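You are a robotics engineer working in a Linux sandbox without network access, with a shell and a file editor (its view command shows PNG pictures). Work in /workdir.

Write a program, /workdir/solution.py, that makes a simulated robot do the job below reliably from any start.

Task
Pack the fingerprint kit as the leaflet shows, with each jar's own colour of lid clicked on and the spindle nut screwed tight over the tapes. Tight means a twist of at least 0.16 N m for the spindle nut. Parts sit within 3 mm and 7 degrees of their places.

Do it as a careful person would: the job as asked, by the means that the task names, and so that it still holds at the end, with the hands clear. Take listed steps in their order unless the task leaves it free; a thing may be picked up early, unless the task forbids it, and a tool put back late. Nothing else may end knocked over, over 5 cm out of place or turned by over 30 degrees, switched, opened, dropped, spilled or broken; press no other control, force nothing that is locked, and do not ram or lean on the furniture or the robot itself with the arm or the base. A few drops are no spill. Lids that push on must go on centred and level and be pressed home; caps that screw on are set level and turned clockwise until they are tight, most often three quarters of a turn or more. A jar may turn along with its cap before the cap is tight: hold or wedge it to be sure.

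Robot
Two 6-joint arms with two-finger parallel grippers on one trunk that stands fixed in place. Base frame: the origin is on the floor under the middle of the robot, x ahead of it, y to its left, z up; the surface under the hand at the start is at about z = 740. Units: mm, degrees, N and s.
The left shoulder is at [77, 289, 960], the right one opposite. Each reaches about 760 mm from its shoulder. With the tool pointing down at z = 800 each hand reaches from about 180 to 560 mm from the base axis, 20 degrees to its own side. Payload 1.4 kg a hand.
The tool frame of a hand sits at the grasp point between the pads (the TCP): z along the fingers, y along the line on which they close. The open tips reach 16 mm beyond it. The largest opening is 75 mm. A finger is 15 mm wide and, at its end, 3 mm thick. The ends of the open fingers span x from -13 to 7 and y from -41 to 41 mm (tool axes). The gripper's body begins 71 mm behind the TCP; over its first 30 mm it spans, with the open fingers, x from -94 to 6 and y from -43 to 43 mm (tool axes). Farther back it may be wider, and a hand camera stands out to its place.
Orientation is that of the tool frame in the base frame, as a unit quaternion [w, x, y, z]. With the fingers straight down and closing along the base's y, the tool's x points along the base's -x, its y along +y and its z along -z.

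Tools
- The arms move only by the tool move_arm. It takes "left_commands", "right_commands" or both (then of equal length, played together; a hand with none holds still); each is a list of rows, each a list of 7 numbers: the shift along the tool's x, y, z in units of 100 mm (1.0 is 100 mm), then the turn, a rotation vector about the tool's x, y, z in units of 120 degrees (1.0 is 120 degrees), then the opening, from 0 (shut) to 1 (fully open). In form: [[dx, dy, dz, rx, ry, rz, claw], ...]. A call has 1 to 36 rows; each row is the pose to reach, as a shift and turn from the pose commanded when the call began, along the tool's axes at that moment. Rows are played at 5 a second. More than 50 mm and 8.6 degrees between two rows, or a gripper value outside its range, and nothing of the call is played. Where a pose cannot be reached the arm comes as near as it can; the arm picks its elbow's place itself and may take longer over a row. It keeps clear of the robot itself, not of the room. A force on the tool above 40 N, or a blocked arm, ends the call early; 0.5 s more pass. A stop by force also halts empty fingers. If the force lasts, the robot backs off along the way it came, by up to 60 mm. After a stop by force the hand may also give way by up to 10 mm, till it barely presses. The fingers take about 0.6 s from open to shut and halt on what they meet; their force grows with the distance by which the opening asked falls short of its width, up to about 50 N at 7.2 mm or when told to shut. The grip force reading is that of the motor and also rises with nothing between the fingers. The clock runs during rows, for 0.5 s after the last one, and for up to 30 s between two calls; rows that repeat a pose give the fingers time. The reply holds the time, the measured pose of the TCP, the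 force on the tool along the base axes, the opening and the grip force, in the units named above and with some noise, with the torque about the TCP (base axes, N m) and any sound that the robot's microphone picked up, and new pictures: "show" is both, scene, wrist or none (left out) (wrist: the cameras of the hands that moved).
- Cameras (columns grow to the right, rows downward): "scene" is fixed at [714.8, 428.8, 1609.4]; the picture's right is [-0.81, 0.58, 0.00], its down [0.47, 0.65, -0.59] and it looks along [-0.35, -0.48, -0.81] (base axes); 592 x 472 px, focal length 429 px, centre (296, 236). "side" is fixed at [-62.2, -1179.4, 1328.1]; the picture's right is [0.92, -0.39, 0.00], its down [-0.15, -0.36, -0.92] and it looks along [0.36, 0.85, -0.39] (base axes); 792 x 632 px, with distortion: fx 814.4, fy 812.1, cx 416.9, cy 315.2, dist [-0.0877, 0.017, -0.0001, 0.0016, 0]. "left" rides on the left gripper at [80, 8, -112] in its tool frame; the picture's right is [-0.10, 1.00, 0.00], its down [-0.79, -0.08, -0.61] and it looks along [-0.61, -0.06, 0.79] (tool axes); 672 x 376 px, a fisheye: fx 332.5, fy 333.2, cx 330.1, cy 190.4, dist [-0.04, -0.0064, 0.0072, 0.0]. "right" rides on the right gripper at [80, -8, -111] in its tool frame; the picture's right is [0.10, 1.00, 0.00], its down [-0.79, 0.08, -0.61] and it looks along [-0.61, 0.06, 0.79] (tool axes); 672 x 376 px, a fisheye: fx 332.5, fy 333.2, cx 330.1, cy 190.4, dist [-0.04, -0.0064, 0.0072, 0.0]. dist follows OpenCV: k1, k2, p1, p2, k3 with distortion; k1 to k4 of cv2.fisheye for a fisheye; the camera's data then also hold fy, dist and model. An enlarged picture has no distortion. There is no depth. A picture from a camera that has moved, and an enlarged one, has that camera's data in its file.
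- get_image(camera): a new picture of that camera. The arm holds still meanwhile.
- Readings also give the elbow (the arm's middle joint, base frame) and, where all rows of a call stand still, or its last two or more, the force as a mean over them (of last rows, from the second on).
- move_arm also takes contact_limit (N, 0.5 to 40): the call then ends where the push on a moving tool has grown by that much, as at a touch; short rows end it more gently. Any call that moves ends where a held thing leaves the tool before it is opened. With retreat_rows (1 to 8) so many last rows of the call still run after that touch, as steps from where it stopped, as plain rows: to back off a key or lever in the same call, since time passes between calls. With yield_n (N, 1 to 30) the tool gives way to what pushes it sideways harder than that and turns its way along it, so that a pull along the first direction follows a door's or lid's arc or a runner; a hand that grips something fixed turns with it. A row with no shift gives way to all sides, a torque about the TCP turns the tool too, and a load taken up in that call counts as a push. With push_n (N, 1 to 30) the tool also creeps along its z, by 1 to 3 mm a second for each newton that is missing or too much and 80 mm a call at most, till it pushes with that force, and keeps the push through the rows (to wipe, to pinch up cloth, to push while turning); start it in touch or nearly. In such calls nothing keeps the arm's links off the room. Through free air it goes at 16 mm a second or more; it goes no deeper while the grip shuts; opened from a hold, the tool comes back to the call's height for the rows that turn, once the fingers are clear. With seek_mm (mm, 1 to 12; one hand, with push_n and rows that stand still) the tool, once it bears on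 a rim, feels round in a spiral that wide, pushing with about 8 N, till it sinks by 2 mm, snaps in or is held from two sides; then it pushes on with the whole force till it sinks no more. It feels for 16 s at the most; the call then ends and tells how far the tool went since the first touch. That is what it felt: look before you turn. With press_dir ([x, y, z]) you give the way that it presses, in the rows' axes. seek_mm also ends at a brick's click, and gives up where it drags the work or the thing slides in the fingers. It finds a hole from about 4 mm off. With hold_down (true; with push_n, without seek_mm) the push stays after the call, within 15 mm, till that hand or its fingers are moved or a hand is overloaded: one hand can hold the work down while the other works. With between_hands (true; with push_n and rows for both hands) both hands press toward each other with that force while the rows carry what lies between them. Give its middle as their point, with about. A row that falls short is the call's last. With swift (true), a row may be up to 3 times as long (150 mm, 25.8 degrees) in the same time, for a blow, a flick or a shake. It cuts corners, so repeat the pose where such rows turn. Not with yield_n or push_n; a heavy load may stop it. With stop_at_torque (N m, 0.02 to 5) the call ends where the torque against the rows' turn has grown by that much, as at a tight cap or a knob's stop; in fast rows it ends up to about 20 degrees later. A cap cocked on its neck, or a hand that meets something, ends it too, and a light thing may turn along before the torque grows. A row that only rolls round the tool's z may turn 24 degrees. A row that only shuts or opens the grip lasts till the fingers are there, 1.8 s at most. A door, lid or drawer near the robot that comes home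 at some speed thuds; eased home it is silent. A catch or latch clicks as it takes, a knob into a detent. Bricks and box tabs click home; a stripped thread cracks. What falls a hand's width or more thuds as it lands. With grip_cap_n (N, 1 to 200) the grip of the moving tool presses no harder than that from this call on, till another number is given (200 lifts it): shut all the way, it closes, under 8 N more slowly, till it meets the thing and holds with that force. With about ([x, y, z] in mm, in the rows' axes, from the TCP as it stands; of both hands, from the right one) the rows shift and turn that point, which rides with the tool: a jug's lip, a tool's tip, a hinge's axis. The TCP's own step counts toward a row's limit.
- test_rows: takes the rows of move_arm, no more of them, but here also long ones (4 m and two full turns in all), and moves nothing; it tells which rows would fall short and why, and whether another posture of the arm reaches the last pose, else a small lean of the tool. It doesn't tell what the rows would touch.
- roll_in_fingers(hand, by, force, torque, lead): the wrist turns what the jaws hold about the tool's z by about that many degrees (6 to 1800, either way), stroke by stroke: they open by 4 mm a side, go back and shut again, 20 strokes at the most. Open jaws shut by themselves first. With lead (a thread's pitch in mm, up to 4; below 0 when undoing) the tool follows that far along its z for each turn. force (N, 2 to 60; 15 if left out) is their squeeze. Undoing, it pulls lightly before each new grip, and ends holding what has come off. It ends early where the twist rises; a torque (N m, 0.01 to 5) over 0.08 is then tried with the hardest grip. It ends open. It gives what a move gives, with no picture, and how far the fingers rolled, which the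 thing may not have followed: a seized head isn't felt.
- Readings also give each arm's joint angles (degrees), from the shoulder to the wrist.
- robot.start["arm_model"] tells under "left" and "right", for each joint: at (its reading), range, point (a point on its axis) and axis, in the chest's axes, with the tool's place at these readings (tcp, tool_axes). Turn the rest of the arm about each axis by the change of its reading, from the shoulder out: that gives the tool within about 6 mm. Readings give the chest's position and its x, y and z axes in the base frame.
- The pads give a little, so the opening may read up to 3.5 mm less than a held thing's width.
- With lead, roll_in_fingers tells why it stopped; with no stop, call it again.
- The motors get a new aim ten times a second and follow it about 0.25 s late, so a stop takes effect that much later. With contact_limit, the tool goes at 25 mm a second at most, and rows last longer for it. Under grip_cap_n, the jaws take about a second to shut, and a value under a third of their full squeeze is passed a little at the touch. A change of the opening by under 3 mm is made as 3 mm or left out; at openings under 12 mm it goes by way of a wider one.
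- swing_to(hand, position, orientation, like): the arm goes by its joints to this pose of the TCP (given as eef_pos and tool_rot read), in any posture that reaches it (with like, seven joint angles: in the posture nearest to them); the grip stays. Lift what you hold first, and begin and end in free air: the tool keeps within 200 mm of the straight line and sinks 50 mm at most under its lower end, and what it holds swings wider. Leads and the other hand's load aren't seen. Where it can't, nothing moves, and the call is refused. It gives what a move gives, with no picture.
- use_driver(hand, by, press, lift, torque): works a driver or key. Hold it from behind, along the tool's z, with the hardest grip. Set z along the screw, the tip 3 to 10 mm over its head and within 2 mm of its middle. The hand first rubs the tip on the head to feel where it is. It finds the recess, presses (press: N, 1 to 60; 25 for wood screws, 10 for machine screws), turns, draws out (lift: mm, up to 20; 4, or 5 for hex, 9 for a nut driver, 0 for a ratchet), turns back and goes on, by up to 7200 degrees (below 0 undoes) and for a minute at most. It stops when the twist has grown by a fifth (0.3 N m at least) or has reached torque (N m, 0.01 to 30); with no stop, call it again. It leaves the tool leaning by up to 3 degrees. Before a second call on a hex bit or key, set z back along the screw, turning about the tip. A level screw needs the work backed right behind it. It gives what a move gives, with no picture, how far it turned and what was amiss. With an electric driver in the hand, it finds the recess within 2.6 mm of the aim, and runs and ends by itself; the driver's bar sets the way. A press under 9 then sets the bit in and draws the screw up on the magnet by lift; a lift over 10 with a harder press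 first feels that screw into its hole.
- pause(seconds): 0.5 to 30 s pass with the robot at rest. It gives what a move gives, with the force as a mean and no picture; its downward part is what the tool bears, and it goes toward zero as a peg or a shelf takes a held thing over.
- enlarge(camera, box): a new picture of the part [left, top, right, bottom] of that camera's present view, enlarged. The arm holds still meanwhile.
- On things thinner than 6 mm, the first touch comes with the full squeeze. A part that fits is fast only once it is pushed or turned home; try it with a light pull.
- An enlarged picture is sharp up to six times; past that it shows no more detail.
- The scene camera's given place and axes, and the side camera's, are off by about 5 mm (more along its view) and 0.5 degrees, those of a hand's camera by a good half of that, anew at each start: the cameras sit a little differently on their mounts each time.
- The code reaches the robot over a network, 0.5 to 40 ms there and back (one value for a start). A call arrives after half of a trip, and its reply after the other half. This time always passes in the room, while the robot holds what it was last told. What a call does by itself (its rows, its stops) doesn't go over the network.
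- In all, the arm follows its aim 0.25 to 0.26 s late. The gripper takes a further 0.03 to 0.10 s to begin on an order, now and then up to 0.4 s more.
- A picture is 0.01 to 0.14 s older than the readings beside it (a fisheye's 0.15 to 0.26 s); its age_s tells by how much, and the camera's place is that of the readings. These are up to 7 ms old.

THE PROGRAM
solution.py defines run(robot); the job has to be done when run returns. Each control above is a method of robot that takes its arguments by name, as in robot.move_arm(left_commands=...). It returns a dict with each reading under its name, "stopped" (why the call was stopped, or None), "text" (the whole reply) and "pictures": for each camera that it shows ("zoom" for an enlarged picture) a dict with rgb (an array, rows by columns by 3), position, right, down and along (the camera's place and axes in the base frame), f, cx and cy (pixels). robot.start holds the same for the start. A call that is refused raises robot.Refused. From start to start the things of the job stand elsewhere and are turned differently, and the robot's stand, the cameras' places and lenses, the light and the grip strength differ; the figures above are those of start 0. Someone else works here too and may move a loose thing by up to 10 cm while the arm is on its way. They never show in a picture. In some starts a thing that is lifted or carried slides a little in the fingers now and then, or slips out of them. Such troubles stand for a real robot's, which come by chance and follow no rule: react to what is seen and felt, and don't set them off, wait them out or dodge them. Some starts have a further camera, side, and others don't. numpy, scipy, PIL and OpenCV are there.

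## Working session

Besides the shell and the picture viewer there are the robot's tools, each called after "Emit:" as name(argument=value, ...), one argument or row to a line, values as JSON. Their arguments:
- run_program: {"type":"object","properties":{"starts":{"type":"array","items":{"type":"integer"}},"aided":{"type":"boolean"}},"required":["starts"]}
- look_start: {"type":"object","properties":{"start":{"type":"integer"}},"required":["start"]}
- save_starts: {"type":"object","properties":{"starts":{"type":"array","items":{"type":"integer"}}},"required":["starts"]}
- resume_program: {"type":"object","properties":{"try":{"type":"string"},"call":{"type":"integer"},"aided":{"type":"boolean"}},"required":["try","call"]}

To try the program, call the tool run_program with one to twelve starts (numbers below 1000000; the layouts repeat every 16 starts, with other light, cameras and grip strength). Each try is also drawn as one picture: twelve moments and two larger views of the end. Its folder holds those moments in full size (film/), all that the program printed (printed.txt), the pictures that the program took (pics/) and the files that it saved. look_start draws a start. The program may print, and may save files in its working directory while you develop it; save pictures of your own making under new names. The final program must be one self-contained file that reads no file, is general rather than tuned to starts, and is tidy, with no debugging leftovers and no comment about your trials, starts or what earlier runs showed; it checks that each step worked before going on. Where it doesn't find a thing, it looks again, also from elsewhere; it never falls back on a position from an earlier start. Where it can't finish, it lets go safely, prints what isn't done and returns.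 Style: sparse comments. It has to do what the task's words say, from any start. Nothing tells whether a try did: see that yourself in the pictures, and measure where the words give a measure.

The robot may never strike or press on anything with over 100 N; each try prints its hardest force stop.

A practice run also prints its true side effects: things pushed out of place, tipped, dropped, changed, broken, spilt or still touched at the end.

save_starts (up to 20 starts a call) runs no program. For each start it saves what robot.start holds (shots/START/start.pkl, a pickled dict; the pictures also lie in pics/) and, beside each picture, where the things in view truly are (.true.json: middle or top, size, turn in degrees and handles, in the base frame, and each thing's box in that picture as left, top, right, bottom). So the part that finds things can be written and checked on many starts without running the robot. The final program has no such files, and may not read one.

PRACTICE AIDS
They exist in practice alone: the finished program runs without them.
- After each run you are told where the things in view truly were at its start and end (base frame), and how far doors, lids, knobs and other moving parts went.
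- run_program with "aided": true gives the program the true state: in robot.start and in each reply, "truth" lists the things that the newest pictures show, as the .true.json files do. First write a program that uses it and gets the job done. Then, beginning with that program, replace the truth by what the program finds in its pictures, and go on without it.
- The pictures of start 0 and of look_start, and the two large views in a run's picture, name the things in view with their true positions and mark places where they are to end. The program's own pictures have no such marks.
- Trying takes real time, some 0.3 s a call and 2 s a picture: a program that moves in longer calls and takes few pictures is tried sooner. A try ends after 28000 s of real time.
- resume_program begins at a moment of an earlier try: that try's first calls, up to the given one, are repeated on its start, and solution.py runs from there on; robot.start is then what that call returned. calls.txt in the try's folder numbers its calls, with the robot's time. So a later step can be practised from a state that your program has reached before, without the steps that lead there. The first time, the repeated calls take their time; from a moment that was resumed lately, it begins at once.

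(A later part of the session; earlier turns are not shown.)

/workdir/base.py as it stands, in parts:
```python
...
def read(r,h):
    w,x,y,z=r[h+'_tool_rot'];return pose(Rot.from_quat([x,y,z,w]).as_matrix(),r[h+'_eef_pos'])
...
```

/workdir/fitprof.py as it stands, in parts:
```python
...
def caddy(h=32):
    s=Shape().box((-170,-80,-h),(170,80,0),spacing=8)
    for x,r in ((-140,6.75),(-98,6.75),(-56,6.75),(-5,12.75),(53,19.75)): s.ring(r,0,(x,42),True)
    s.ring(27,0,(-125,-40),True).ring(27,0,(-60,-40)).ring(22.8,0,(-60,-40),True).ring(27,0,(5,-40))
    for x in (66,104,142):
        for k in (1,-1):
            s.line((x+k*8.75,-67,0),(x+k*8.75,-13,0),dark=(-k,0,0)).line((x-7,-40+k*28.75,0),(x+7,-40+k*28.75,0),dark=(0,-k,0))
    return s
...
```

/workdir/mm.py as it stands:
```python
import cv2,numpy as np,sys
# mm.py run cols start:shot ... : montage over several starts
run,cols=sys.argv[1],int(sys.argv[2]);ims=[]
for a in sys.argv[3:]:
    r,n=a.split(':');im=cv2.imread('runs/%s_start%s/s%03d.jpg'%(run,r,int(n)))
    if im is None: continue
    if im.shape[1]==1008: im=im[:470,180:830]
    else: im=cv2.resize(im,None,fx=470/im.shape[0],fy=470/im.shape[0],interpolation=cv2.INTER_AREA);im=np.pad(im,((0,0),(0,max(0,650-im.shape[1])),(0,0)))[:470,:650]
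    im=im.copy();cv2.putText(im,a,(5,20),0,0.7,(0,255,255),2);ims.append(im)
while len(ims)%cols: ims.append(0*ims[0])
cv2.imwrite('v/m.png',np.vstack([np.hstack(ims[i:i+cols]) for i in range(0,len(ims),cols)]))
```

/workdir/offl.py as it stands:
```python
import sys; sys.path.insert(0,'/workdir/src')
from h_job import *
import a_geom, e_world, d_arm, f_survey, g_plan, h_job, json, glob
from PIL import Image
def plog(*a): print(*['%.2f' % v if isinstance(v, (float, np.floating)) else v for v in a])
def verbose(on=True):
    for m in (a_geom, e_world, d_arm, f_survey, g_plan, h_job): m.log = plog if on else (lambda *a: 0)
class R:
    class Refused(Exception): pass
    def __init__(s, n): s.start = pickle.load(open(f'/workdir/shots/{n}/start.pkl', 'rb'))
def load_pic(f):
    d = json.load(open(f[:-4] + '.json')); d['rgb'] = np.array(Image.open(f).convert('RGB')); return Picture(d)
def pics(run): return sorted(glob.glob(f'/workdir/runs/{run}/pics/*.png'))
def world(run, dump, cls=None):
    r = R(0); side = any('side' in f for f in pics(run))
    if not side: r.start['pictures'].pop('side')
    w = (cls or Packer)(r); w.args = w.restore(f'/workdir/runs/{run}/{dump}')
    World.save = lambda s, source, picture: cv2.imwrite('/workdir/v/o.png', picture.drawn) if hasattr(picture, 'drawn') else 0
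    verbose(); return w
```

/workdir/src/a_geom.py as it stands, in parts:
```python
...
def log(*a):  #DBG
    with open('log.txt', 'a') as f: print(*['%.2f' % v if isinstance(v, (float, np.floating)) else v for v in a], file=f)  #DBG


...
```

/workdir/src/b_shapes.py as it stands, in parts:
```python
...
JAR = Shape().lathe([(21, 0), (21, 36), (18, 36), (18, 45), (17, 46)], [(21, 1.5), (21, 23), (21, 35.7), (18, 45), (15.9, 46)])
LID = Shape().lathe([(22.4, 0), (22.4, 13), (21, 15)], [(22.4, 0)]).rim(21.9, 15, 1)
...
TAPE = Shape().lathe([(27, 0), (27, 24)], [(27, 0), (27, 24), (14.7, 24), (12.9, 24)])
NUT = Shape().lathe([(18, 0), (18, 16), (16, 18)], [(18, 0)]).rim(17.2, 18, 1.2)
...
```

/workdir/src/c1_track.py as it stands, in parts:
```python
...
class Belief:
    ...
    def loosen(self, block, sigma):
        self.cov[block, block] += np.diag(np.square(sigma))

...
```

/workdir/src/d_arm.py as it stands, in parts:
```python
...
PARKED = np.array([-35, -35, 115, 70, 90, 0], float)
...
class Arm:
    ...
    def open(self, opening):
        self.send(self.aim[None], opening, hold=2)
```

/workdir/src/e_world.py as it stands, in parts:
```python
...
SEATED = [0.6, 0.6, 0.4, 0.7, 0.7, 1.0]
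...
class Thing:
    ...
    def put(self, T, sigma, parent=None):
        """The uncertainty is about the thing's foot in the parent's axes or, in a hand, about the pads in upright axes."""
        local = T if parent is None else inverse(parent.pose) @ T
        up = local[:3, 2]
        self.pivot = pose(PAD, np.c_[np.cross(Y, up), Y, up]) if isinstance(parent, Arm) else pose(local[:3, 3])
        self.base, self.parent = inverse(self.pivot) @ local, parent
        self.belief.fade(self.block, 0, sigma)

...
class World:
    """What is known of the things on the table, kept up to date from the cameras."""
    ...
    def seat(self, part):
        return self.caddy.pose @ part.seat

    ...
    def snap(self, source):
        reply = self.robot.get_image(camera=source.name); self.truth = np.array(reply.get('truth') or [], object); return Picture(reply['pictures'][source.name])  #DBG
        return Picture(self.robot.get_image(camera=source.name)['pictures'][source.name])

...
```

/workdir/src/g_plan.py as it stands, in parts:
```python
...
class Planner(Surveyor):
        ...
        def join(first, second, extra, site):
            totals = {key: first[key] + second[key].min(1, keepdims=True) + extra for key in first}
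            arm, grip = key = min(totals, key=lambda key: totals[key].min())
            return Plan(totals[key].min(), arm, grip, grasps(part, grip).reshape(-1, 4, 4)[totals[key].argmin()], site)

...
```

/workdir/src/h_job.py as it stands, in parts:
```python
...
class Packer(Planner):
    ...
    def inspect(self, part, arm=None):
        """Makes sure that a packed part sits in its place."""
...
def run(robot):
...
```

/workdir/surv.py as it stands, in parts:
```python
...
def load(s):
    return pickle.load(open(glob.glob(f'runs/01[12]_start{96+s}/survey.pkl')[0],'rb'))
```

```bash
cd /workdir && sed -n 1545,1640p runs/076_start216/log.txt | cut -c1-170; python3 mm.py 076 3 216:199 216:201 216:203 216:233 216:234 216:263; cat src/f_survey.py
```

```text
      left caddy ok share 0.82 n 140 of 170 sur 1.45 [-0.45 -0.19  0.44 -0.05  0.09 -0.07]
      left black lid ok share 0.69 n 37 of 41 sur 1.55 [ 0.09 -0.1   0.26  0.04  0.   -0.01]
      left white lid ok share 0.95 n 37 of 39 sur 0.42 [ 0.02  0.01  0.02  0.05 -0.03 -0.  ]
      left torch ok share 0.87 n 78 of 90 sur 1.69 [ 0.05 -0.06 -0.13  0.04  0.02  0.01]
      left loupe ok share 0.81 n 83 of 103 sur 1.97 [ 0.01  0.06  0.19  0.   -0.01 -0.03]
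      left outer brush ok share 0.76 n 113 of 149 sur 1.21 [-0.01 -0.1   0.05 -0.   -0.01 -0.01]
      left inner brush ok share 0.39 n 55 of 140 sur 1.00 [ 0.01  0.13 -0.01  0.04 -0.    0.  ]
      left wand ok share 0.69 n 54 of 76 sur 1.18 [-0.63 -0.21  0.09  0.25  0.07  0.  ]
   shot 198 t 1147.80
  seated wand [-0.51 -0.49  0.08] 0.25 caddy [319.85 -43.16 774.16]
  travel left [ 203.95  394.88 1038.06] via 0.00 0.00 902.17 440.00 1.14 [0.47 1.   1.  ]
      scene caddy NO share 0.11 n 15 of 138 sur 0.40 [-0.01 -0.01  0.01  0.   -0.    0.  ]
      scene white lid NO share 0.30 n 18 of 60 sur 1.37 [-0.   -0.01  0.08  0.    0.04  0.  ]
      scene red lid NO share 0.31 n 22 of 72 sur 0.98 [ 0.01 -0.    0.02 -0.07 -0.09 -0.02]
      scene black cards ok share 0.71 n 41 of 58 sur 1.66 [ 0.02 -0.06  0.13 -0.06  0.02 -0.03]
      scene ink box NO share 0.43 n 22 of 51 sur 0.93 [-0.01  0.1  -0.01  0.07  0.01 -0.02]
      scene upper tape NO share 0.26 n 14 of 54 sur 0.64 [ 0.   -0.02  0.05 -0.01  0.    0.  ]
      scene spindle nut NO share 0.18 n 12 of 68 sur 0.41 [-0.   -0.01  0.04  0.    0.01 -0.  ]
      scene torch NO share 0.31 n 28 of 90 sur 0.78 [ 0.02 -0.01  0.01  0.    0.01 -0.  ]
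      scene loupe NO share 0.10 n 3 of 34 sur 2.57 [ 0.18  0.07 -0.51 -0.12 -0.05 -0.01]
      side caddy NO share 0.46 n 74 of 160 sur 0.66 [-0.   -0.01 -0.01 -0.    0.   -0.  ]
      side white lid NO share 0.57 n 43 of 75 sur 1.82 [-0.   -0.06 -0.05  0.05  0.02  0.  ]
      side red lid NO share 0.29 n 18 of 62 sur 0.77 [-0.03  0.   -0.01 -0.09  0.04 -0.04]
      side torch NO share 0.18 n 19 of 104 sur 0.98 [ 0.03 -0.02 -0.09 -0.01  0.01 -0.  ]
      scene white cards NO share 0.56 n 37 of 66 sur 0.95 [ 0.02 -0.    0.05 -0.03  0.   -0.  ]
   shot 199 t 1154.00
   shot 200 t 1154.00
  colour -0.08 share [0.56] [66]
  seated white cards [-0.4   0.47  0.25] 0.25 caddy [319.87 -43.15 774.17]
      scene caddy NO share 0.12 n 13 of 109 sur 0.29 [-0.01 -0.    0.01  0.   -0.    0.  ]
      scene red lid NO share 0.29 n 21 of 73 sur 0.94 [ 0.01  0.01  0.03 -0.02 -0.09 -0.01]
      scene white cards NO share 0.42 n 28 of 66 sur 1.29 [ 0.03 -0.05  0.09 -0.06 -0.01 -0.01]
      scene ink box NO share 0.41 n 21 of 51 sur 0.86 [-0.01  0.09 -0.01  0.07  0.01 -0.01]
      scene upper tape NO share 0.24 n 13 of 54 sur 0.42 [-0.01  0.    0.01  0.    0.02  0.01]
      scene spindle nut NO share 0.15 n 10 of 68 sur 0.22 [-0.01 -0.    0.02  0.    0.    0.  ]
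      scene loupe NO share 0.28 n 8 of 34 sur 3.92 [ 0.19  0.04 -0.78 -0.28  0.03 -0.02]
      side caddy NO share 0.34 n 41 of 119 sur 0.44 [ 0.01 -0.    0.01  0.    0.   -0.  ]
      side red lid NO share 0.27 n 17 of 62 sur 0.69 [-0.02 -0.    0.   -0.1   0.05 -0.03]
      scene black cards ok share 0.69 n 40 of 58 sur 0.97 [ 0.01  0.01  0.04 -0.02  0.01 -0.01]
   shot 201 t 1154.00
   shot 202 t 1154.00
  seated black cards [0.45 0.49 0.42] 0.25 caddy [319.89 -43.16 774.17]
      scene caddy NO share 0.06 n 5 of 90 sur 0.13 [-0.01 -0.    0.01  0.   -0.   -0.  ]
      scene white cards NO share 0.55 n 36 of 66 sur 1.15 [ 0.03 -0.06  0.07 -0.07 -0.01 -0.01]
      scene black cards ok share 0.69 n 40 of 58 sur 0.86 [ 0.01  0.    0.04 -0.02  0.01 -0.01]
      scene upper tape NO share 0.17 n 9 of 54 sur 0.69 [-0.   -0.02  0.05 -0.01  0.01  0.  ]
      scene spindle nut NO share 0.16 n 11 of 68 sur 0.15 [-0.   -0.01  0.01  0.    0.   -0.  ]
      scene loupe NO share 0.17 n 5 of 34 sur 3.49 [ 0.2   0.05 -0.69 -0.24 -0.   -0.02]
      side caddy NO share 0.33 n 28 of 84 sur 0.42 [-0.   -0.01 -0.01  0.    0.   -0.  ]
      scene ink box NO share 0.43 n 22 of 51 sur 0.96 [-0.01  0.1  -0.02  0.07  0.01 -0.01]
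   shot 203 t 1154.00
   shot 204 t 1154.00
  colour -0.02 share [0.43] [51]
FAILURE ink box it did not stay in its place 
      scene caddy ok share 0.86 n 195 of 226 sur 0.37 [ 0.   -0.01 -0.   -0.    0.   -0.  ]
      scene caddy ok share 0.87 n 196 of 226 sur 0.37 [ 0.   -0.01 -0.   -0.    0.   -0.  ]
   shot 205 t 1158.00
      side caddy ok share 0.83 n 146 of 175 sur 0.21 [ 0. -0. -0. -0.  0. -0.]
   shot 206 t 1158.00
      scene caddy ok share 0.65 n 146 of 226 sur 0.58 [ 0.   -0.01  0.   -0.    0.   -0.  ]
   shot 207 t 1158.00
      scene caddy ok share 0.81 n 182 of 226 sur 0.45 [ 0.   -0.01  0.   -0.    0.   -0.  ]
   shot 208 t 1158.00
      side caddy ok share 0.74 n 125 of 169 sur 0.51 [-0.   -0.01 -0.01  0.    0.   -0.  ]
   shot 209 t 1158.00
      side caddy ok share 0.73 n 127 of 175 sur 0.55 [-0.   -0.01 -0.01 -0.    0.   -0.  ]
   shot 210 t 1158.00
      left caddy ok share 0.77 n 123 of 155 sur 2.99 [-0.2   0.02  0.31 -0.21  0.06 -0.25]
      left black lid ok share 0.83 n 55 of 60 sur 2.80 [ 0.02 -0.55  0.13  0.05 -0.03 -0.12]
      left white lid ok share 0.87 n 59 of 68 sur 1.42 [-0.05 -0.05  0.13  0.03  0.04  0.  ]
      left red lid ok share 0.96 n 44 of 46 sur 1.11 [-0.05  0.09  0.05  0.09  0.09 -0.03]
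      left white cards ok share 0.98 n 41 of 42 sur 2.94 [ 0.07  0.16  0.09 -0.05  0.01 -0.05]
      left black cards ok share 0.68 n 41 of 60 sur 1.28 [ 0.03  0.06  0.01 -0.03  0.02 -0.02]
      left upper tape ok share 0.76 n 41 of 54 sur 2.63 [-0.04 -0.3  -0.06  0.02  0.01 -0.05]
      left spindle nut ok share 0.87 n 59 of 68 sur 1.14 [-0.03 -0.05  0.07  0.03 -0.01  0.01]
      left torch ok share 0.70 n 74 of 106 sur 0.29 [ 0.02 -0.01 -0.01  0.   -0.02  0.  ]
      left loupe ok share 0.64 n 27 of 41 sur 0.64 [ 0.03 -0.09  0.08 -0.05 -0.07  0.01]
      left outer brush ok share 0.88 n 84 of 96 sur 1.04 [ 0.02 -0.04 -0.06 -0.05  0.03  0.01]
      left inner brush NO share 0.25 n 27 of 105 sur 1.62 [ 0.08  0.04  0.12 -0.04 -0.01  0.03]
      left wand ok share 0.60 n 35 of 58 sur 0.34 [-0.01 -0.09  0.05 -0.08  0.01 -0.  ]
      left brush rack ok share 0.61 n 95 of 156 sur 6.63 [-0.45  0.54 -1.22  0.11  0.18  0.11]
      left card rack ok share 0.55 n 78 of 143 sur 1.13 [ 0.02  0.04 -0.16  0.01 -0.02 -0.  ]
   shot 211 t 1163.20
      left caddy ok share 0.75 n 172 of 205 sur 1.25 [ 0.47 -0.09 -0.15 -0.04 -0.05 -0.08]
      left black lid NO share 0.79 n 15 of 19 sur 0.48 [ 0.02 -0.06 -0.06 -0.    0.01 -0.02]
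      left white lid ok share 0.68 n 26 of 38 sur 2.18 [ 0.06 -0.04  0.63  0.02  0.05 -0.  ]
      left red lid ok share 0.85 n 39 of 46 sur 2.07 [-0.14  0.06 -0.15 -0.08  0.09 -0.  ]
      left white cards ok share 0.91 n 60 of 66 sur 3.67 [-0.26  0.19  0.08 -0.01  0.01 -0.01]
      left black cards ok share 0.95 n 63 of 66 sur 2.13 [-0.19 -0.06  0.1   0.02 -0.02  0.03]
      left upper tape ok share 0.82 n 47 of 57 sur 2.37 [-0.11 -0.22 -0.12  0.02  0.   -0.  ]
      left spindle nut ok share 0.82 n 55 of 67 sur 0.25 [-0.01 -0.01 -0.    0.01 -0.01  0.  ]
      left torch ok share 0.77 n 37 of 48 sur 0.77 [ 0.03 -0.05  0.02 -0.01 -0.01  0.02]
      left loupe ok share 0.85 n 84 of 99 sur 0.80 [-0.08 -0.01  0.09  0.03  0.09  0.01]
      left brush rack ok share 0.70 n 121 of 174 sur 6.73 [-0.23  0.64 -1.05  0.08  0.16  0.13]
      left card rack NO share 0.63 n 12 of 19 sur 1.95 [ 0.02 -0.01 -0.36  0.03 -0.02  0.  ]
   shot 212 t 1166.40
from e_world import *
#MAIN


# ---------------------------------------------------------------- the survey

LOOKOUTS = [((250, 330, 965), 0, 0), ((290, 130, 965), -20, 0), ((330, 30, 940), -45, 30), ((370, 90, 935), -110, -15),
            ((430, 170, 945), 60, 0), ((480, 320, 945), 0, 8), ((420, 450, 945), -75, 0), ((280, 480, 965), 10, 0)]
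WHOLE = (WORK_LOW, WORK_HIGH)


def around(points, radius):
    points = np.atleast_2d(points)[:, :2]
    return np.maximum(points.min(0) - radius, WORK_LOW), np.minimum(points.max(0) + radius, WORK_HIGH)


class Surveyor(World):
    surveys = 0

    def park(self, arm):
        if abs(arm.q - PARKED).max() > 5:
            arm.sync()
            arm.follow([PARKED], hold=1)

    def tour(self, arm):
        arm.sync()
        aside = (0, 20, -20)[self.surveys % 3]
        for position, heading, pitch in LOOKOUTS:
            q = arm.solve(tool_pose(np.multiply(position, [1, arm.side, 1]), heading * arm.side + aside, pitch))
            if np.isfinite(q).all():
                arm.follow([np.clip(q, JOINT_LOW, JOINT_HIGH)], hold=2, opening=OPEN)
                yield self.snap(arm)
        self.park(arm)

    def fixed_shots(self):
        shots = [(camera, self.snap(camera)) for camera in self.cameras]
        shots += [(camera, self.zoom(camera, np.array([450, 280 * side, 760]), 700)) for camera in self.cameras for side in (1, -1)]
        return [(camera, picture) for camera, picture in shots if picture]

    def find_caddy(self, shots):
        views = [self.view(*shot) for shot in shots]
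        guesses = self.caddy.patch.search(views, pose(DECK * Z), range(0, 180, 12), *WHOLE, Solids([]))
        best, before = (0, None), self.caddy.pose if self.caddy.known else None
        for T in [T @ spin(Z, flip) for _, T in guesses for flip in (0, 180)]:
            for source, picture in shots:
                self.caddy.put(T, [14, 14, 0.2, 0.01, 0.01, 5])
                fit, relative = self.fit(source, picture, self.caddy, self.robot_solids(source))
                if fit.good and fit.count * fit.share ** 2 > best[0]:
                    best = fit.count * fit.share ** 2, T, fit, relative
        self.caddy.base = None
        if best[0] > 120:
            _, T, fit, relative = best
            self.caddy.put(T, [100, 100, 0.2, 0.01, 0.01, 30])
            self.belief.update(relative, fit.pose, fit.information, fit.pull)
        elif before is not None:
            self.caddy.put(before, [3, 3, 0.2, 0.01, 0.01, 1])
        log('caddy', best[0], self.caddy.known and self.caddy.pose[:3, 3], before is not None and before[:3, 3])  #DBG
        return best[0] > 120

    def check_caddy(self, shots):
        fits = (self.weigh([shot], self.caddy, [(self.caddy.block, 4, 0, [6, 6, 0, 0, 0, 3])])[0] for shot in shots)
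        return self.caddy.known and any(fit.good and fit.share > 0.75 for fit in fits) or self.find_caddy(shots)

    def survey(self):
        """Looks the table over with all cameras, which also calibrates them, and finds what isn't known yet."""
        for arm in self.arms:
            self.park(arm)
        shots = self.fixed_shots()
        found = self.check_caddy(shots)
        for arm in self.arms:
            found = found or any(self.check_caddy([(arm, picture)]) for picture in self.tour(arm))
            self.park(arm)
        if not found:
            raise Failure('the caddy is not to be seen')
        views = []
        for source, picture in shots:
            self.observe(source, picture, [self.caddy])
            views.append(self.view(source, picture))
        for arm in self.arms:
            for picture in self.tour(arm):
                self.check_mount(arm, picture)
                self.observe(arm, picture, self.things(self.leaflet))
                views.append(self.view(arm, picture))
        self.surveys += 1
        self.find_all(views, shots)
        for source, picture in shots:
            self.observe(source, picture, self.things())

    def taken(self, *left_out):
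        groups = [(thing.pose, thing.shape.solids) for thing in self.things(*left_out)]
        if self.leaflet.known:
            groups.append((self.leaflet.pose, Shape().solid((150, 101, 100), (165, 225, 200)).solids))
        return Solids(groups)

    def find_all(self, views, shots):
        if not self.leaflet.known:
            rest = pose((TABLE + 3) * Z) @ spin(Y, 30)
            _, T = self.leaflet.patch.search(views, rest, range(-30, 31, 10), (500, -400), (900, 250), self.taken())[0]
            log('leaflet', _, T[:3, 3], yaw_of(T))  #DBG
            self.leaflet.put(T, [6, 6, 1, 0.3, 1, 5])
            for source, picture in shots:
                self.observe(source, picture, [self.leaflet])
            log('leaflet', self.leaflet.pose[:3, 3], yaw_of(self.leaflet.pose))  #DBG
        for view in views:
            view.cover(Solids([(self.leaflet.pose, LEAFLET.solids[:1] + [0, 0, 0, 3, 8, 5, 0])]))
        spots = grid(range(220, 700, 30), range(-450, 451, 30), [TABLE])
        names, weights = np.moveaxis([view.colours(spots[:, None] + 45 * circle(8)) for view in views], 1, 0)
        self.tabletop = spots[((weights * (names <= GLARE)).sum(0) > 0.5 * weights.sum(0)).all(1)]
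        self.find_seated(views)
        loose = [part for part in self.parts.values() if not part.done]
        gone = [part for part in loose if not part.known or part.patch.match(views, part.pose[None])[0] < 0.15]
        log('gone', [part.name for part in gone])  #DBG
        for part in loose:
            doubles = not part.kind.foot and any(part.patch.colour == other.patch.colour for other in gone)
            if part.known and (part in gone or doubles):
                part.lose()
        self.find(views, {part: around(part.last, 140) for part in loose if not part.known and part.last is not None}, 0.3)
        self.find(views, {part: WHOLE for part in loose if not part.known and part.kind not in (WANDS, CARDS)})
        for rack, kinds in zip(self.racks, ((BRUSHES, WANDS), (CARDS, INKS))):
            self.find_row(views, rack, [part for part in loose if part.kind in kinds], gone)
        for part in loose:
            if part.last is not None and (part in gone or not part.known):
                self.find_fallen(views, part)

    def find_seated(self, views):
        """A part that was lost sight of at its seat may be in it after all. Colour is no proof, nor does it tell lid from jar."""
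        for part in self.parts.values():
            if not part.known and part.origin is not None and part.kind is not LIDS:
                seat = raised(self.seat(part), 11 * (part.kind is NUTS))
                if norm(part.last[:2] - seat[:2, 3]) < 15 and part.patch.match(views, seat[None])[0] > 0.22:
                    log('found seated', part.name)  #DBG
                    part.put(seat, SEATED, self.caddy)
                    part.done = part.kind is NUTS

    def find_fallen(self, views, part):
        """A part may have fallen over, or onto something. Colour gives likely places, and edges tell how it lies."""
        upright, taken = part.pose if part.known else None, self.taken(part)
        options = [(0.65 if upright is None else max(0.65, self.trace(views, part, upright)[0] + 0.08), None)]
        region = around([part.last, part.last if part.origin is None else part.origin[:3, 3]], 200)
        for rest in [pose(), *part.rests]:
            yaws = np.arange(0, 1 if part.is_round and lean_of(rest) < 45 else 180, 15)
            for level in (TABLE, TABLE + 20, DECK):
                for _, T in part.patch.search(views, raised(rest, level), yaws, *region, taken)[:2]:
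                    centre = locus(T, part.patch.centre)
                    turned = pose(centre) @ spin(Z, 2 * yaws) @ pose(-centre) @ T
                    colours = part.patch.match(views, turned)
                    if level == TABLE or taken.distance(np.array([*centre[:2], level - 2])) < 0:
                        options += [self.trace(views, part, T) for T in turned[colours > max(0.22, 0.7 * colours.max())]]
        score, T = max(options, key=lambda option: option[0])
        log('fallen', part.name, options[0][0], score, *([] if T is None else [locus(T, part.middle), T[2, :3], T[:2, 2]]))  #DBG
        self.options = options  #DBG
        if T is not None and not part.is_round:
            flipped = T @ pose(2 * part.middle) @ spin(X, 180)
            log('lettering', [sum(view.lettering(T) for view in views) for T in (T, flipped)])  #DBG
            T = max(T, flipped, key=lambda T: sum(view.lettering(T) for view in views))
        part.base = None
        if T is not None or upright is not None:
            part.stand(upright if T is None else T, 3)

    def trace(self, views, part, T):
        """Shifts and turns a pose on the level to fit the nearest views; returns how well it then fits, and the pose."""
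        middle, shares = locus(T, part.middle), []
        nearest = sorted(views, key=lambda view: view.colours(middle[None])[1][0] * view.picture.focal[0] / norm(view.eye - middle))
        self.quiet = True  #DBG
        for view, spread in zip(nearest[-3:] + nearest[-7:], [7] * 3 + [2] * 7):
            part.stand(T, spread)
            fit, _ = self.fit(view, view.picture, part, [])
            shares += [fit.score / max(fit.length, 1) + 0.4] * (spread == 2 and fit.size >= 20)
            if fit.share > 0.5:
                seen = inverse(view.to_camera) @ fit.pose
                T = spin(Z, yaw_of(seen @ inverse(T))) @ T
                T = pose((locus(seen, part.middle) - locus(T, part.middle)) * [1, 1, 0]) @ T
        self.quiet = False  #DBG
        denials = sum(norm(T[:3, 3] - spot) < 12 for spot in part.denied)
        overlaps = self.taken(part).distance(locus(T, part.middle)) < 3
        return np.mean(shares or 0) + part.patch.match(views, T[None])[0] / 2 - 0.1 * denials - overlaps, T

    def find_row(self, views, rack, members, gone):
        """Seeks the faint members of a rack beside the plain ones; the row shows how the rack and its cards are turned."""
        feet = [part.pose[:3, 3] for part in members if part.known]
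        self.find(views, {part: around(np.mean(feet, 0), 130) if feet else WHOLE for part in members if not part.known})
        row = [part for part in members if part.known and part.origin is None]
        if len(row) == 3 and any(part in gone for part in row):
            feet = np.array([part.pose[:2, 3] for part in row])
            along = np.linalg.svd(feet - feet.mean(0))[2][0]
            rack.put(pose([*feet.mean(0), TABLE]) @ spin(Z, np.degrees(np.arctan2(*along[::-1]))), [3, 3, 0.1, 0.05, 0.05, 3])
        for part in row:
            if part in gone and rack.known:
                part.stand(pose(part.pose[:3, 3], rack.pose[:3, :3]), 3)

    def find(self, views, regions, least=0.22):
        """Seeks each part in its region. Things of one colour match each other's places too, so these are shared out jointly."""
        parts, matches = list(regions), []
        for i, part in enumerate(parts):
            yaws, taken = [0] if part.is_round else range(0, 180, 20), self.taken(*self.racks if part.kind.foot else ())
            for score, T in part.patch.search(views, pose((TABLE + part.kind.foot) * Z), yaws, *regions[part], taken):
                score -= 0.1 * sum(norm(T[:2, 3] - spot[:2]) < 15 for spot in part.denied)
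                if score > least and all(norm(T[:2, 3] - other.pose[:2, 3]) > 30 for other in self.parts.values() if other.known):
                    matches.append((score, i, T))
        spots, table, poses = [], np.zeros((len(parts), len(matches))), {}
        for score, i, T in sorted(matches, key=lambda match: -match[0]):
            j = next((j for j, spot in enumerate(spots) if norm(T[:2, 3] - spot) < 30), len(spots))
            spots += [T[:2, 3]] * (j == len(spots))
            table[i, j], poses[i, j] = max((table[i, j], poses.get((i, j))), (score ** 2, T), key=lambda entry: entry[0])
        for i, j in zip(*linear_sum_assignment(table, maximize=True)):
            if table[i, j]:
                parts[i].stand(poses[i, j], 3)
                log('found', parts[i].name, table[i, j] ** 0.5, poses[i, j][:2, 3], yaw_of(poses[i, j]), 'next', np.sort(np.delete(table[i], j))[-2:] ** 0.5)  #DBG
```

View /workdir/v/m.png

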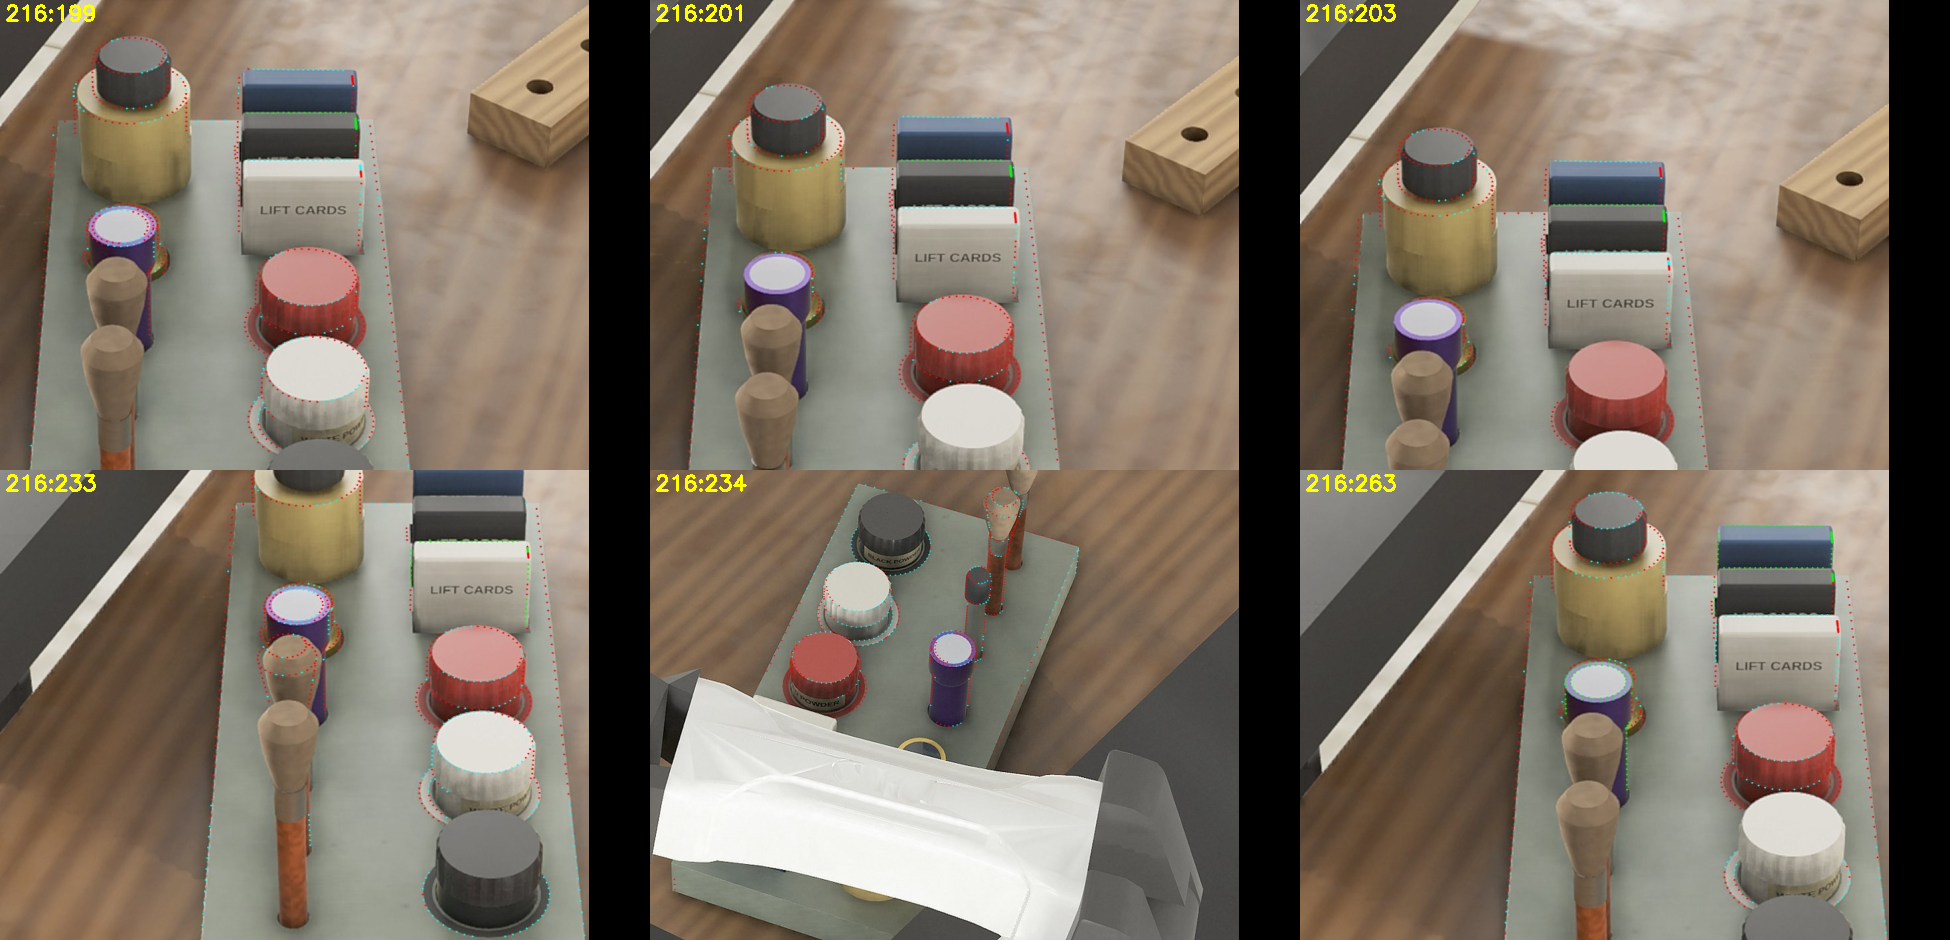

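```bash
cd /workdir && cat > t77.py <<'E'
from offl import *
import re
def first_round(run):
    calls=[l.split() for l in open(f'runs/{run}/calls.txt')]
    lines=open(f'runs/{run}/log.txt').read().split('\n')
    i=max(i for i,l in enumerate(lines) if l.startswith('===== wand'))
    shot=max([int(l.split()[1]) for l in lines[:i] if l.startswith('   shot')])
    names=[f for f in sorted(pics(run),key=lambda f:int(f.split('/')[-1].split('_')[0]))]
    j=next(j for j in range(i,len(lines)) if lines[j].startswith('  seated wand'))
    t=float(next(l for l in lines[j:] if l.startswith('   shot')).split()[3])
    zs=[f for f in names if 'zoom' in f and abs(json.load(open(f[:-4]+'.json')).get('clock',-9)-t)<3]
    return 'd%03d.pkl'%shot, t, zs, calls
if __name__=='__main__':
    d,t,zs,calls=first_round('076_start216'); print(d,t,zs); print(open(pics('076_start216')[8][:-4]+'.json').read()); print([c for c in calls if abs(float(c[1])-t)<4][:12])
E
python3 t77.py
```

```text
d192.pkl 1154.0 []
{"position": [-396.8, 846.4, 2272.9], "right": [-0.7374, -0.6755, 0.0], "down": [-0.5268, 0.5751, -0.626], "along": [0.4228, -0.4616, -0.7799], "f": 1619.5, "cx": 619.2, "cy": 157.7, "age_s": 0.048}
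[['598', '1154.0', 's', 'move_arm'], ['599', '1154.0', 's', 'enlarge'], ['600', '1154.4', 's', 'enlarge'], ['601', '1155.0', 's', 'enlarge'], ['602', '1155.3', 's', 'enlarge'], ['603', '1155.8', 's', 'enlarge'], ['604', '1156.0', 's', 'enlarge'], ['605', '1157.3', 's', 'swing_to']]
```

```bash
cd /workdir && cat > t77.py <<'E'
from offl import *
import re
def rounds(run):
    calls=[l.split() for l in open(f'runs/{run}/calls.txt')]
    lines=open(f'runs/{run}/log.txt').read().split('\n')
    i=min(i for i,l in enumerate(lines) if l.startswith('===== wand'))
    shot=max([int(l.split()[1]) for l in lines[:i] if l.startswith('   shot')])
    names=[f for f in sorted(pics(run),key=lambda f:int(f.split('/')[-1].split('_')[0])) if '/000_' not in f]
    shots=[c for c in calls if c[3] in('enlarge','get_image')]
    assert len(shots)==len(names),(len(shots),len(names))
    j=next(j for j in range(i,len(lines)) if lines[j].startswith('  seated wand'))
    t=float(next(l for l in lines[j:] if l.startswith('   shot')).split()[3])
    k=next(k for k,c in enumerate(shots) if float(c[1])>=t-0.05 and c[3]=='enlarge')
    zs=[]
    while k<len(shots) and shots[k][3]=='enlarge' and (not zs or int(shots[k][0])==int(shots[k-1][0])+1): zs.append(names[k]); k+=1
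    return 'd%03d.pkl'%shot, zs
def trial(run,mode):
    d,zs=rounds(run)
    w=world(run,d); verbose(False)
    for c in w.cameras: c.picture=load_pic(f'runs/{run}/pics/000_{c.name}.png')
    for a in w.arms: a.q=PARKED.copy() if hasattr(PARKED,'copy') else np.array(PARKED,float)
    p=w.parts['wand']; p.put(w.seat(p),SEATED,w.caddy); p.done=True
    it=iter(zs); out=[]
    oz=World.zoom
    class Rb:
        def enlarge(s,camera,box): 
            f=next(it); dd=json.load(open(f[:-4]+'.json')); dd['rgb']=np.array(Image.open(f).convert('RGB')); return {'pictures':{'zoom':dd}}
    w.robot=Rb()
    oe=w.examine
    def ex(*a,**k):
        r=oe(*a,**k); out.append('/'.join('%.2f'%f.share for f in r[0] if f.size>=20)+'('+'/'.join('%.2f'%f.share for f in r[1])+')'); return r
    w.examine=ex
    for p in w.parts.values():
        if p.shape in (JAR,LID,TAPE,NUT): continue
        if 'p' in mode: w.belief.loosen(p.block,SEATED)
        if 'c' in mode:
            for c in w.cameras: w.belief.loosen(c.block,[2,2,2,.05,.05,.05])
        if 'k' in mode: w.belief.loosen(w.caddy.block,[1,1,.5,.05,.05,.3])
        try: w.inspect(p)
        except Failure as f:
            out[-1]+=' FAIL'; p.put(w.seat(p),SEATED,w.caddy)
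        except (StopIteration,RuntimeError): break
    print(run[-3:],mode.ljust(3),' '.join(out),flush=True)
if __name__=='__main__':
    for s in sys.argv[1:]:
        for mode in ('','p','pk','pc'): trial('076_start'+s,mode)
E
time python3 t77.py 216 221
```

```text
216     0.58(0.12/0.50) 0.69(0.11/0.35) 0.41(0.08/0.32) FAIL
216 p   0.91(0.12/0.50) 0.95(0.11/0.35) 1.00(0.06/0.32)
216 pk  0.91(0.94/0.99) 0.95(0.97/0.94) 1.00(0.98/0.95)
216 pc  0.91(0.90/0.92) 0.95(1.00/0.96) 0.98(1.00/0.96)
221     0.91/1.00(0.87/0.84) 0.88/1.00(0.84/0.85) 0.86/0.93(0.83/0.80) 0.26/0.26(0.84/0.81) FAIL
221 p   1.00/1.00(0.87/0.84) 1.00/1.00(0.83/0.83) 1.00/0.93(0.82/0.78) 0.97/0.94(0.85/0.80)
221 pk  1.00/1.00(0.78/0.80) 0.98/1.00(0.75/0.83) 1.00/0.93(0.73/0.76) 0.97/0.94(0.75/0.81)
221 pc  1.00/1.00(0.75/0.84) 1.00/1.00(0.73/0.84) 1.00/0.98(0.71/0.87) 0.97/0.94(0.91/0.84)
real	0m20.752s
user	0m35.478s
sys	0m0.333s
```

```bash
cd /workdir && grep -n "loosen\|\.fade(" src/*.py | cut -c1-170; for s in 213 214 215 216 217 218 219 220 221 222 223 224; do f=runs/076_start$s/log.txt; echo $s scene ok $(grep -c "scene caddy ok" $f) NO $(grep -c "scene caddy NO" $f) side ok $(grep -c "side caddy ok" $f) NO $(grep -c "side caddy NO" $f) RIM $(grep -c RIM $f) first $(grep -m1 "seated" $f | sed 's/.*caddy//') last $(grep "  seated" $f | tail -1| sed 's/.*caddy//'); done; head -c 1500 runs/076_start216/printed.txt
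```

```text
src/c1_track.py:145:        self.fade(block, 0, sigma)
src/c1_track.py:155:    def loosen(self, block, sigma):
src/d_arm.py:81:            self.belief.fade(self.wander, np.exp(-abs(steps).sum(0) / 10 - abs(steps).sum() / 100), WANDER)
src/e_world.py:54:        self.belief.fade(self.block, 0, sigma)
src/e_world.py:157:            belief.loosen(block, sigma)
src/h_job.py:85:        self.belief.loosen(part.block, CREEP)
src/h_job.py:237:            self.belief.loosen(part.block, [0, 0, 1.5, 0, 0, 0])
src/h_job.py:275:            self.belief.loosen(nut.block, [0, 0, 0.4, 0, 0, 0])
213 scene ok 32 NO 18 side ok 33 NO 18 RIM 3 first [554.33 3.84 774.32] last [554.47 2.94 774.17]
214 scene ok 28 NO 22 side ok 30 NO 22 RIM 2 first [376.71 -18.26 774.11] last [377.78 -17.5 774.11]
215 scene ok 28 NO 23 side ok 24 NO 26 RIM 1 first [374.72 -86.49 774.07] last [374.56 -86.66 774.09]
216 scene ok 61 NO 45 side ok 69 NO 33 RIM 0 first [318.28 -42.01 774.1 ] last [321.44 -44.41 774.28]
217 scene ok 29 NO 17 side ok 24 NO 21 RIM 0 first [357.53 -21.42 774.1 ] last [357.2 -21.43 774.18]
218 scene ok 28 NO 21 side ok 32 NO 19 RIM 0 first [421.72 101.85 774.1 ] last [422.32 101.7 774.16]
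219 scene ok 26 NO 18 side ok 26 NO 18 RIM 0 first [368.55 39.37 774.07] last [370.4 38.87 774.25]
220 scene ok 34 NO 16 side ok 33 NO 19 RIM 0 first [ 498.57 -110.52 774.25] last [ 498.01 -110.8 774.34]
221 scene ok 43 NO 32 side ok 45 NO 29 RIM 1 first [530.38 62.14 773.99] last [528.14 60.01 774.05]
222 scene ok 35 NO 20 side ok 33 NO 22 RIM 0 first [406.15 -65.28 774.13] last [406.62 -64.82 774.15]
223 scene ok 42 NO 21 side ok 23 NO 33 RIM 3 first [379.88 -61.02 774.1 ] last [380.51 -61.32 774.13]
224 scene ok 32 NO 22 side ok 19 NO 28 RIM 0 first [382.3 -34.92 774.17] last [382.86 -34.75 774.13]
black jar: it is not where it was seen
ink box: it did not stay in its place
torch: it did not stay in its place
loupe: it did not stay in its place
white cards: it did not stay in its place
black cards: it did not stay in its place
The kit is packed.
```

```bash
cd /workdir && time python3 t77.py 213 214 215 217 218 219 220 222 223 224
```

```text
213     0.73/0.94(0.73/0.81) 0.61/0.86(0.67/0.78) 0.93/0.97(0.64/0.82) 0.92/0.90(0.90/0.88) 0.92/0.91(0.83/0.82) 0.83/0.80(0.96/0.98) 0.76/0.82(0.96/0.97) 1.00/0.78(0.92/0.91)
213 p   0.95/1.00(0.73/0.81) 0.81/0.94(0.67/0.77) 1.00/1.00(0.65/0.79) 0.92/0.89(0.89/0.88) 0.94/0.90(0.83/0.82) 0.83/0.80(0.96/0.97) 0.81/0.82(0.95/0.96) 0.98/0.78(0.91/0.90)
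213 pk  0.95/1.00(0.98/0.92) 0.81/0.89(0.97/0.90) 1.00/1.00(1.00/0.91) 0.92/0.89(0.99/1.00) 0.94/0.90(0.99/0.94) 0.84/0.80(0.98/1.00) 0.81/0.82(0.98/0.99) 0.98/0.78(0.98/0.99)
213 pc  0.95/1.00(0.95/0.99) 0.81/0.89(0.95/0.99) 1.00/1.00(0.97/0.95) 0.92/0.89(0.97/1.00) 0.94/0.90(0.98/1.00) 0.84/0.80(0.97/0.99) 0.81/0.81(0.98/1.00) 0.98/0.78(0.99/1.00)
214     1.00/0.95(0.98/0.99) 0.91/0.25(0.99/0.98) 0.78/0.67(0.99/0.99) 0.92/0.92(0.96/0.99) 0.96/0.97(0.98/0.99) 0.81/0.96(0.91/0.98) 0.89/0.84(0.92/1.00) 0.90/0.99(0.93/1.00)
214 p   1.00/0.95(0.98/0.99) 0.95/1.00(0.99/0.98) 1.00/0.98(0.98/0.99) 0.93/0.92(0.95/0.99) 0.96/0.97(0.98/0.99) 0.82/0.96(0.91/0.98) 0.92/0.82(0.92/1.00) 0.90/0.99(0.93/1.00)
214 pk  1.00/0.95(0.98/0.99) 0.93/1.00(0.99/1.00) 1.00/0.98(0.99/0.98) 0.93/0.92(0.95/1.00) 0.96/0.98(0.98/1.00) 0.81/0.96(0.94/0.97) 0.91/0.83(0.96/0.99) 0.90/0.99(0.95/1.00)
214 pc  1.00/0.95(0.99/0.99) 0.95/1.00(0.95/1.00) 1.00/0.98(0.93/0.98) 0.93/0.92(0.97/1.00) 0.96/0.98(0.96/1.00) 0.82/0.96(0.94/0.98) 0.92/0.84(0.98/1.00) 0.90/0.99(0.94/1.00)
215     1.00/0.94(0.90/0.85) 0.87/0.95(0.88/0.87) 0.97/1.00(0.86/0.87) 0.86/0.95(0.97/0.83) 0.96/0.86(0.92/0.84) 0.91(0.99/1.00) 0.83(0.99/1.00) 0.83(0.99/0.86)
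215 p   1.00/1.00(0.90/0.85) 0.93/0.94(0.87/0.87) 1.00/1.00(0.86/0.88) 0.90/0.96(0.97/0.80) 0.95/0.86(0.92/0.84) 0.91(1.00/1.00) 0.84(0.99/1.00) 0.86(0.99/0.86)
215 pk  1.00/1.00(0.96/0.93) 0.93/0.94(0.89/0.93) 1.00/1.00(0.88/0.96) 0.90/0.95(1.00/0.92) 0.95/0.88(0.92/0.93) 0.89(0.98/1.00) 0.84(0.99/1.00) 0.84(0.99/0.94)
215 pc  1.00/1.00(1.00/0.93) 0.90/0.94(0.90/0.93) 1.00/1.00(0.88/0.92) 0.91/0.95(0.99/0.92) 0.95/0.85(1.00/1.00) 0.89(1.00/1.00) 0.85(1.00/1.00) 0.86(1.00/0.94)
217     1.00(0.98/0.98) 0.92(0.99/0.93) 0.83(0.98/0.00) 0.93/0.97(0.98/0.97) 0.91(0.99/0.98) 0.88/0.85(0.98/0.91) 0.78/0.84(0.99/0.90) 0.92/0.98(0.98/0.91)
217 p   1.00(0.98/0.98) 0.89(0.98/0.93) 1.00(0.98/0.00) 0.95/0.97(0.98/0.97) 0.90(0.99/0.98) 0.88/0.86(0.99/0.91) 0.80/0.85(0.99/0.90) 0.93/0.98(0.99/0.92)
217 pk  1.00(0.97/0.94) 0.89(0.98/0.96) 1.00(0.99/0.00) 0.95/0.97(0.97/0.97) 0.90(0.98/1.00) 0.89/0.85(0.99/0.93) 0.79/0.84(0.99/0.96) 0.93/0.98(0.98/0.93)
217 pc  1.00(0.98/0.98) 0.89(0.98/0.96) 1.00(0.98/0.00) 0.95/0.97(0.97/0.98) 0.91(0.98/1.00) 0.89/0.86(0.99/0.94) 0.80/0.85(0.99/0.94) 0.93/0.98(0.98/0.93)
218     1.00/0.98(0.99/0.99) 1.00/1.00(1.00/1.00) 0.92(0.97/1.00) 0.84/0.92(0.99/1.00) 0.88/0.94(0.99/0.99) 0.79/0.87(0.92/0.98) 0.73/0.89(0.93/0.97) 0.94/0.98(0.96/0.98)
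218 p   1.00/0.97(0.99/0.99) 1.00/1.00(1.00/1.00) 0.95(0.97/1.00) 0.87/0.93(0.99/1.00) 0.88/0.94(0.98/0.99) 0.79/0.87(0.91/0.98) 0.74/0.90(0.92/0.97) 0.94/0.99(0.96/0.98)
218 pk  1.00/0.97(0.99/1.00) 1.00/1.00(1.00/1.00) 0.95(1.00/1.00) 0.87/0.93(0.98/0.99) 0.88/0.94(0.98/1.00) 0.79/0.86(0.98/0.98) 0.73/0.90(0.95/0.99) 0.94/0.99(0.97/0.99)
218 pc  1.00/0.97(0.99/0.99) 1.00/1.00(1.00/0.99) 0.95(1.00/1.00) 0.87/0.93(0.98/0.99) 0.88/0.94(0.99/0.99) 0.79/0.88(0.98/0.97) 0.73/0.88(0.96/0.98) 0.94/0.99(0.97/0.99)
219     1.00/1.00(0.97/0.91) 0.95/0.97(0.99/0.86) 1.00/0.83(0.95/0.83) 0.75/0.93(0.98/0.95) 0.92/0.96(0.97/0.92) 0.82/0.80(0.98/0.99) 0.80/0.83(0.98/0.98) 0.88/0.80(0.98/0.97)
219 p   1.00/1.00(0.97/0.91) 0.98/0.94(0.99/0.86) 1.00/0.77(0.94/0.83) 0.84/0.90(0.98/0.95) 0.92/0.97(0.97/0.92) 0.75/0.84(0.98/0.99) 0.80/0.84(0.98/0.98) 0.89/0.82(0.98/0.97)
219 pk  1.00/1.00(0.96/0.92) 0.98/0.95(0.99/0.92) 1.00/0.77(0.96/0.90) 0.84/0.89(0.99/0.97) 0.92/0.97(0.98/0.93) 0.76/0.84(0.98/0.99) 0.80/0.84(0.99/0.98) 0.88/0.82(0.98/0.98)
219 pc  1.00/1.00(0.94/0.94) 0.98/0.98(0.99/0.96) 1.00/0.77(0.97/0.86) 0.84/0.92(0.95/0.97) 0.92/0.97(0.97/0.90) 0.76/0.84(0.98/0.98) 0.80/0.84(0.98/0.98) 0.89/0.82(0.96/0.98)
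220     0.90/0.98(0.98/0.82) 0.76/1.00(0.98/0.81) 0.95/0.78(0.99/0.79) 0.89/0.95(0.98/0.90) 0.91/0.95(0.99/0.84) 0.90/0.81(1.00/0.89) 0.87/0.84(1.00/0.91) 0.97/0.83(0.99/0.88)
220 p   0.94/0.97(0.98/0.82) 0.90/0.98(0.98/0.86) 0.91/0.74(0.99/0.86) 0.90/0.95(0.99/0.94) 0.91/0.95(0.99/0.88) 0.91/0.81(1.00/0.90) 0.87/0.84(1.00/0.94) 0.97/0.85(0.99/0.93)
220 pk  0.94/0.97(0.98/0.87) 0.90/0.98(0.99/0.86) 0.91/0.74(0.99/0.84) 0.90/0.95(0.99/0.94) 0.91/0.95(0.98/0.87) 0.90/0.81(1.00/0.91) 0.86/0.84(0.99/0.93) 0.97/0.85(1.00/0.92)
220 pc  0.94/0.98(0.98/0.83) 0.92/1.00(0.99/0.90) 0.89/0.95(0.99/0.85) 0.90/0.95(0.97/0.95) 0.91/0.95(0.98/0.89) 0.91/0.83(1.00/0.92) 0.86/0.83(0.99/0.96) 0.97/0.83(1.00/0.94)
222     0.82/0.87(0.98/0.97) 0.62/0.94(0.86/0.96) 0.82/0.80(0.85/0.95) 0.82/0.91(0.97/0.99) 0.92/0.96(0.96/0.99) 0.83/0.92(0.98/0.99) 0.82/0.77(0.97/0.99) 0.95/0.95(0.97/1.00)
222 p   1.00/0.98(0.98/0.97) 0.94/0.87(0.87/0.96) 0.90/0.82(0.85/0.95) 0.81/0.90(0.97/0.99) 0.93/0.96(0.97/0.99) 0.83/0.92(0.97/0.99) 0.80/0.80(0.97/0.99) 0.95/0.95(0.96/0.99)
222 pk  1.00/0.98(0.96/1.00) 0.94/0.87(0.96/1.00) 0.89/0.82(0.97/0.99) 0.84/0.90(0.96/0.99) 0.93/0.96(0.98/1.00) 0.83/0.92(0.90/0.99) 0.80/0.80(0.95/0.99) 0.95/0.95(0.94/1.00)
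222 pc  1.00/0.97(0.97/0.99) 0.94/0.95(0.96/0.99) 0.89/0.80(0.97/0.96) 0.84/0.91(0.95/0.99) 0.92/0.95(0.99/1.00) 0.83/0.92(0.91/0.99) 0.80/0.78(0.97/0.99) 0.94/0.95(0.96/1.00)
223     1.00(0.92/0.91) 0.86(0.90/0.92) 0.97/1.00(0.91/0.92) 0.75(0.93/1.00) 0.91(0.91/0.96) 0.94(0.91/1.00) 0.87(0.94/1.00) 0.87(0.94/0.00)
223 p   1.00(0.92/0.91) 0.88(0.90/0.92) 1.00/1.00(0.92/0.92) 0.75(0.94/1.00) 0.91(0.92/0.96) 0.91(0.93/1.00) 0.85(0.94/1.00) 0.85(0.94/0.00)
223 pk  1.00(0.92/0.88) 0.88(0.90/0.98) 1.00/1.00(0.92/0.98) 0.75(0.93/1.00) 0.90(0.94/1.00) 0.90(0.95/1.00) 0.85(0.95/1.00) 0.85(0.95/0.00)
223 pc  1.00(0.92/0.98) 0.88(0.90/0.98) 0.98/1.00(0.91/0.98) 0.75(0.93/1.00) 0.90(0.94/0.96) 0.91(0.94/1.00) 0.85(0.95/1.00) 0.85(0.94/0.00)
224     0.98(0.86/0.70) 0.92(0.90/0.80) 0.97(0.84/0.00) 0.91(0.77/0.71) 0.94(0.83/0.54) 0.85(0.80/0.71) 0.82(0.84/0.70) 0.98(0.80/0.81)
224 p   0.98(0.86/0.70) 0.92(0.90/0.80) 0.97(0.83/0.00) 0.91(0.77/0.73) 0.93(0.83/0.60) 0.85(0.79/0.73) 0.79(0.84/0.71) 0.96(0.80/0.80)
224 pk  0.98(0.91/0.75) 0.92(0.87/0.93) 0.97(0.94/0.00) 0.91(0.89/0.54) 0.93(0.85/0.65) 0.85(0.97/0.73) 0.82(0.99/0.91) 0.98(0.93/0.77)
224 pc  0.98(0.91/0.85) 0.92(0.98/1.00) 0.97(0.99/0.00) 0.92(0.93/0.26) 0.94(0.84/0.27) 0.85(0.97/0.25) 0.82(0.99/0.28) 0.96(0.95/0.30)
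real	3m53.827s
user	7m6.499s
sys	0m2.168s
```

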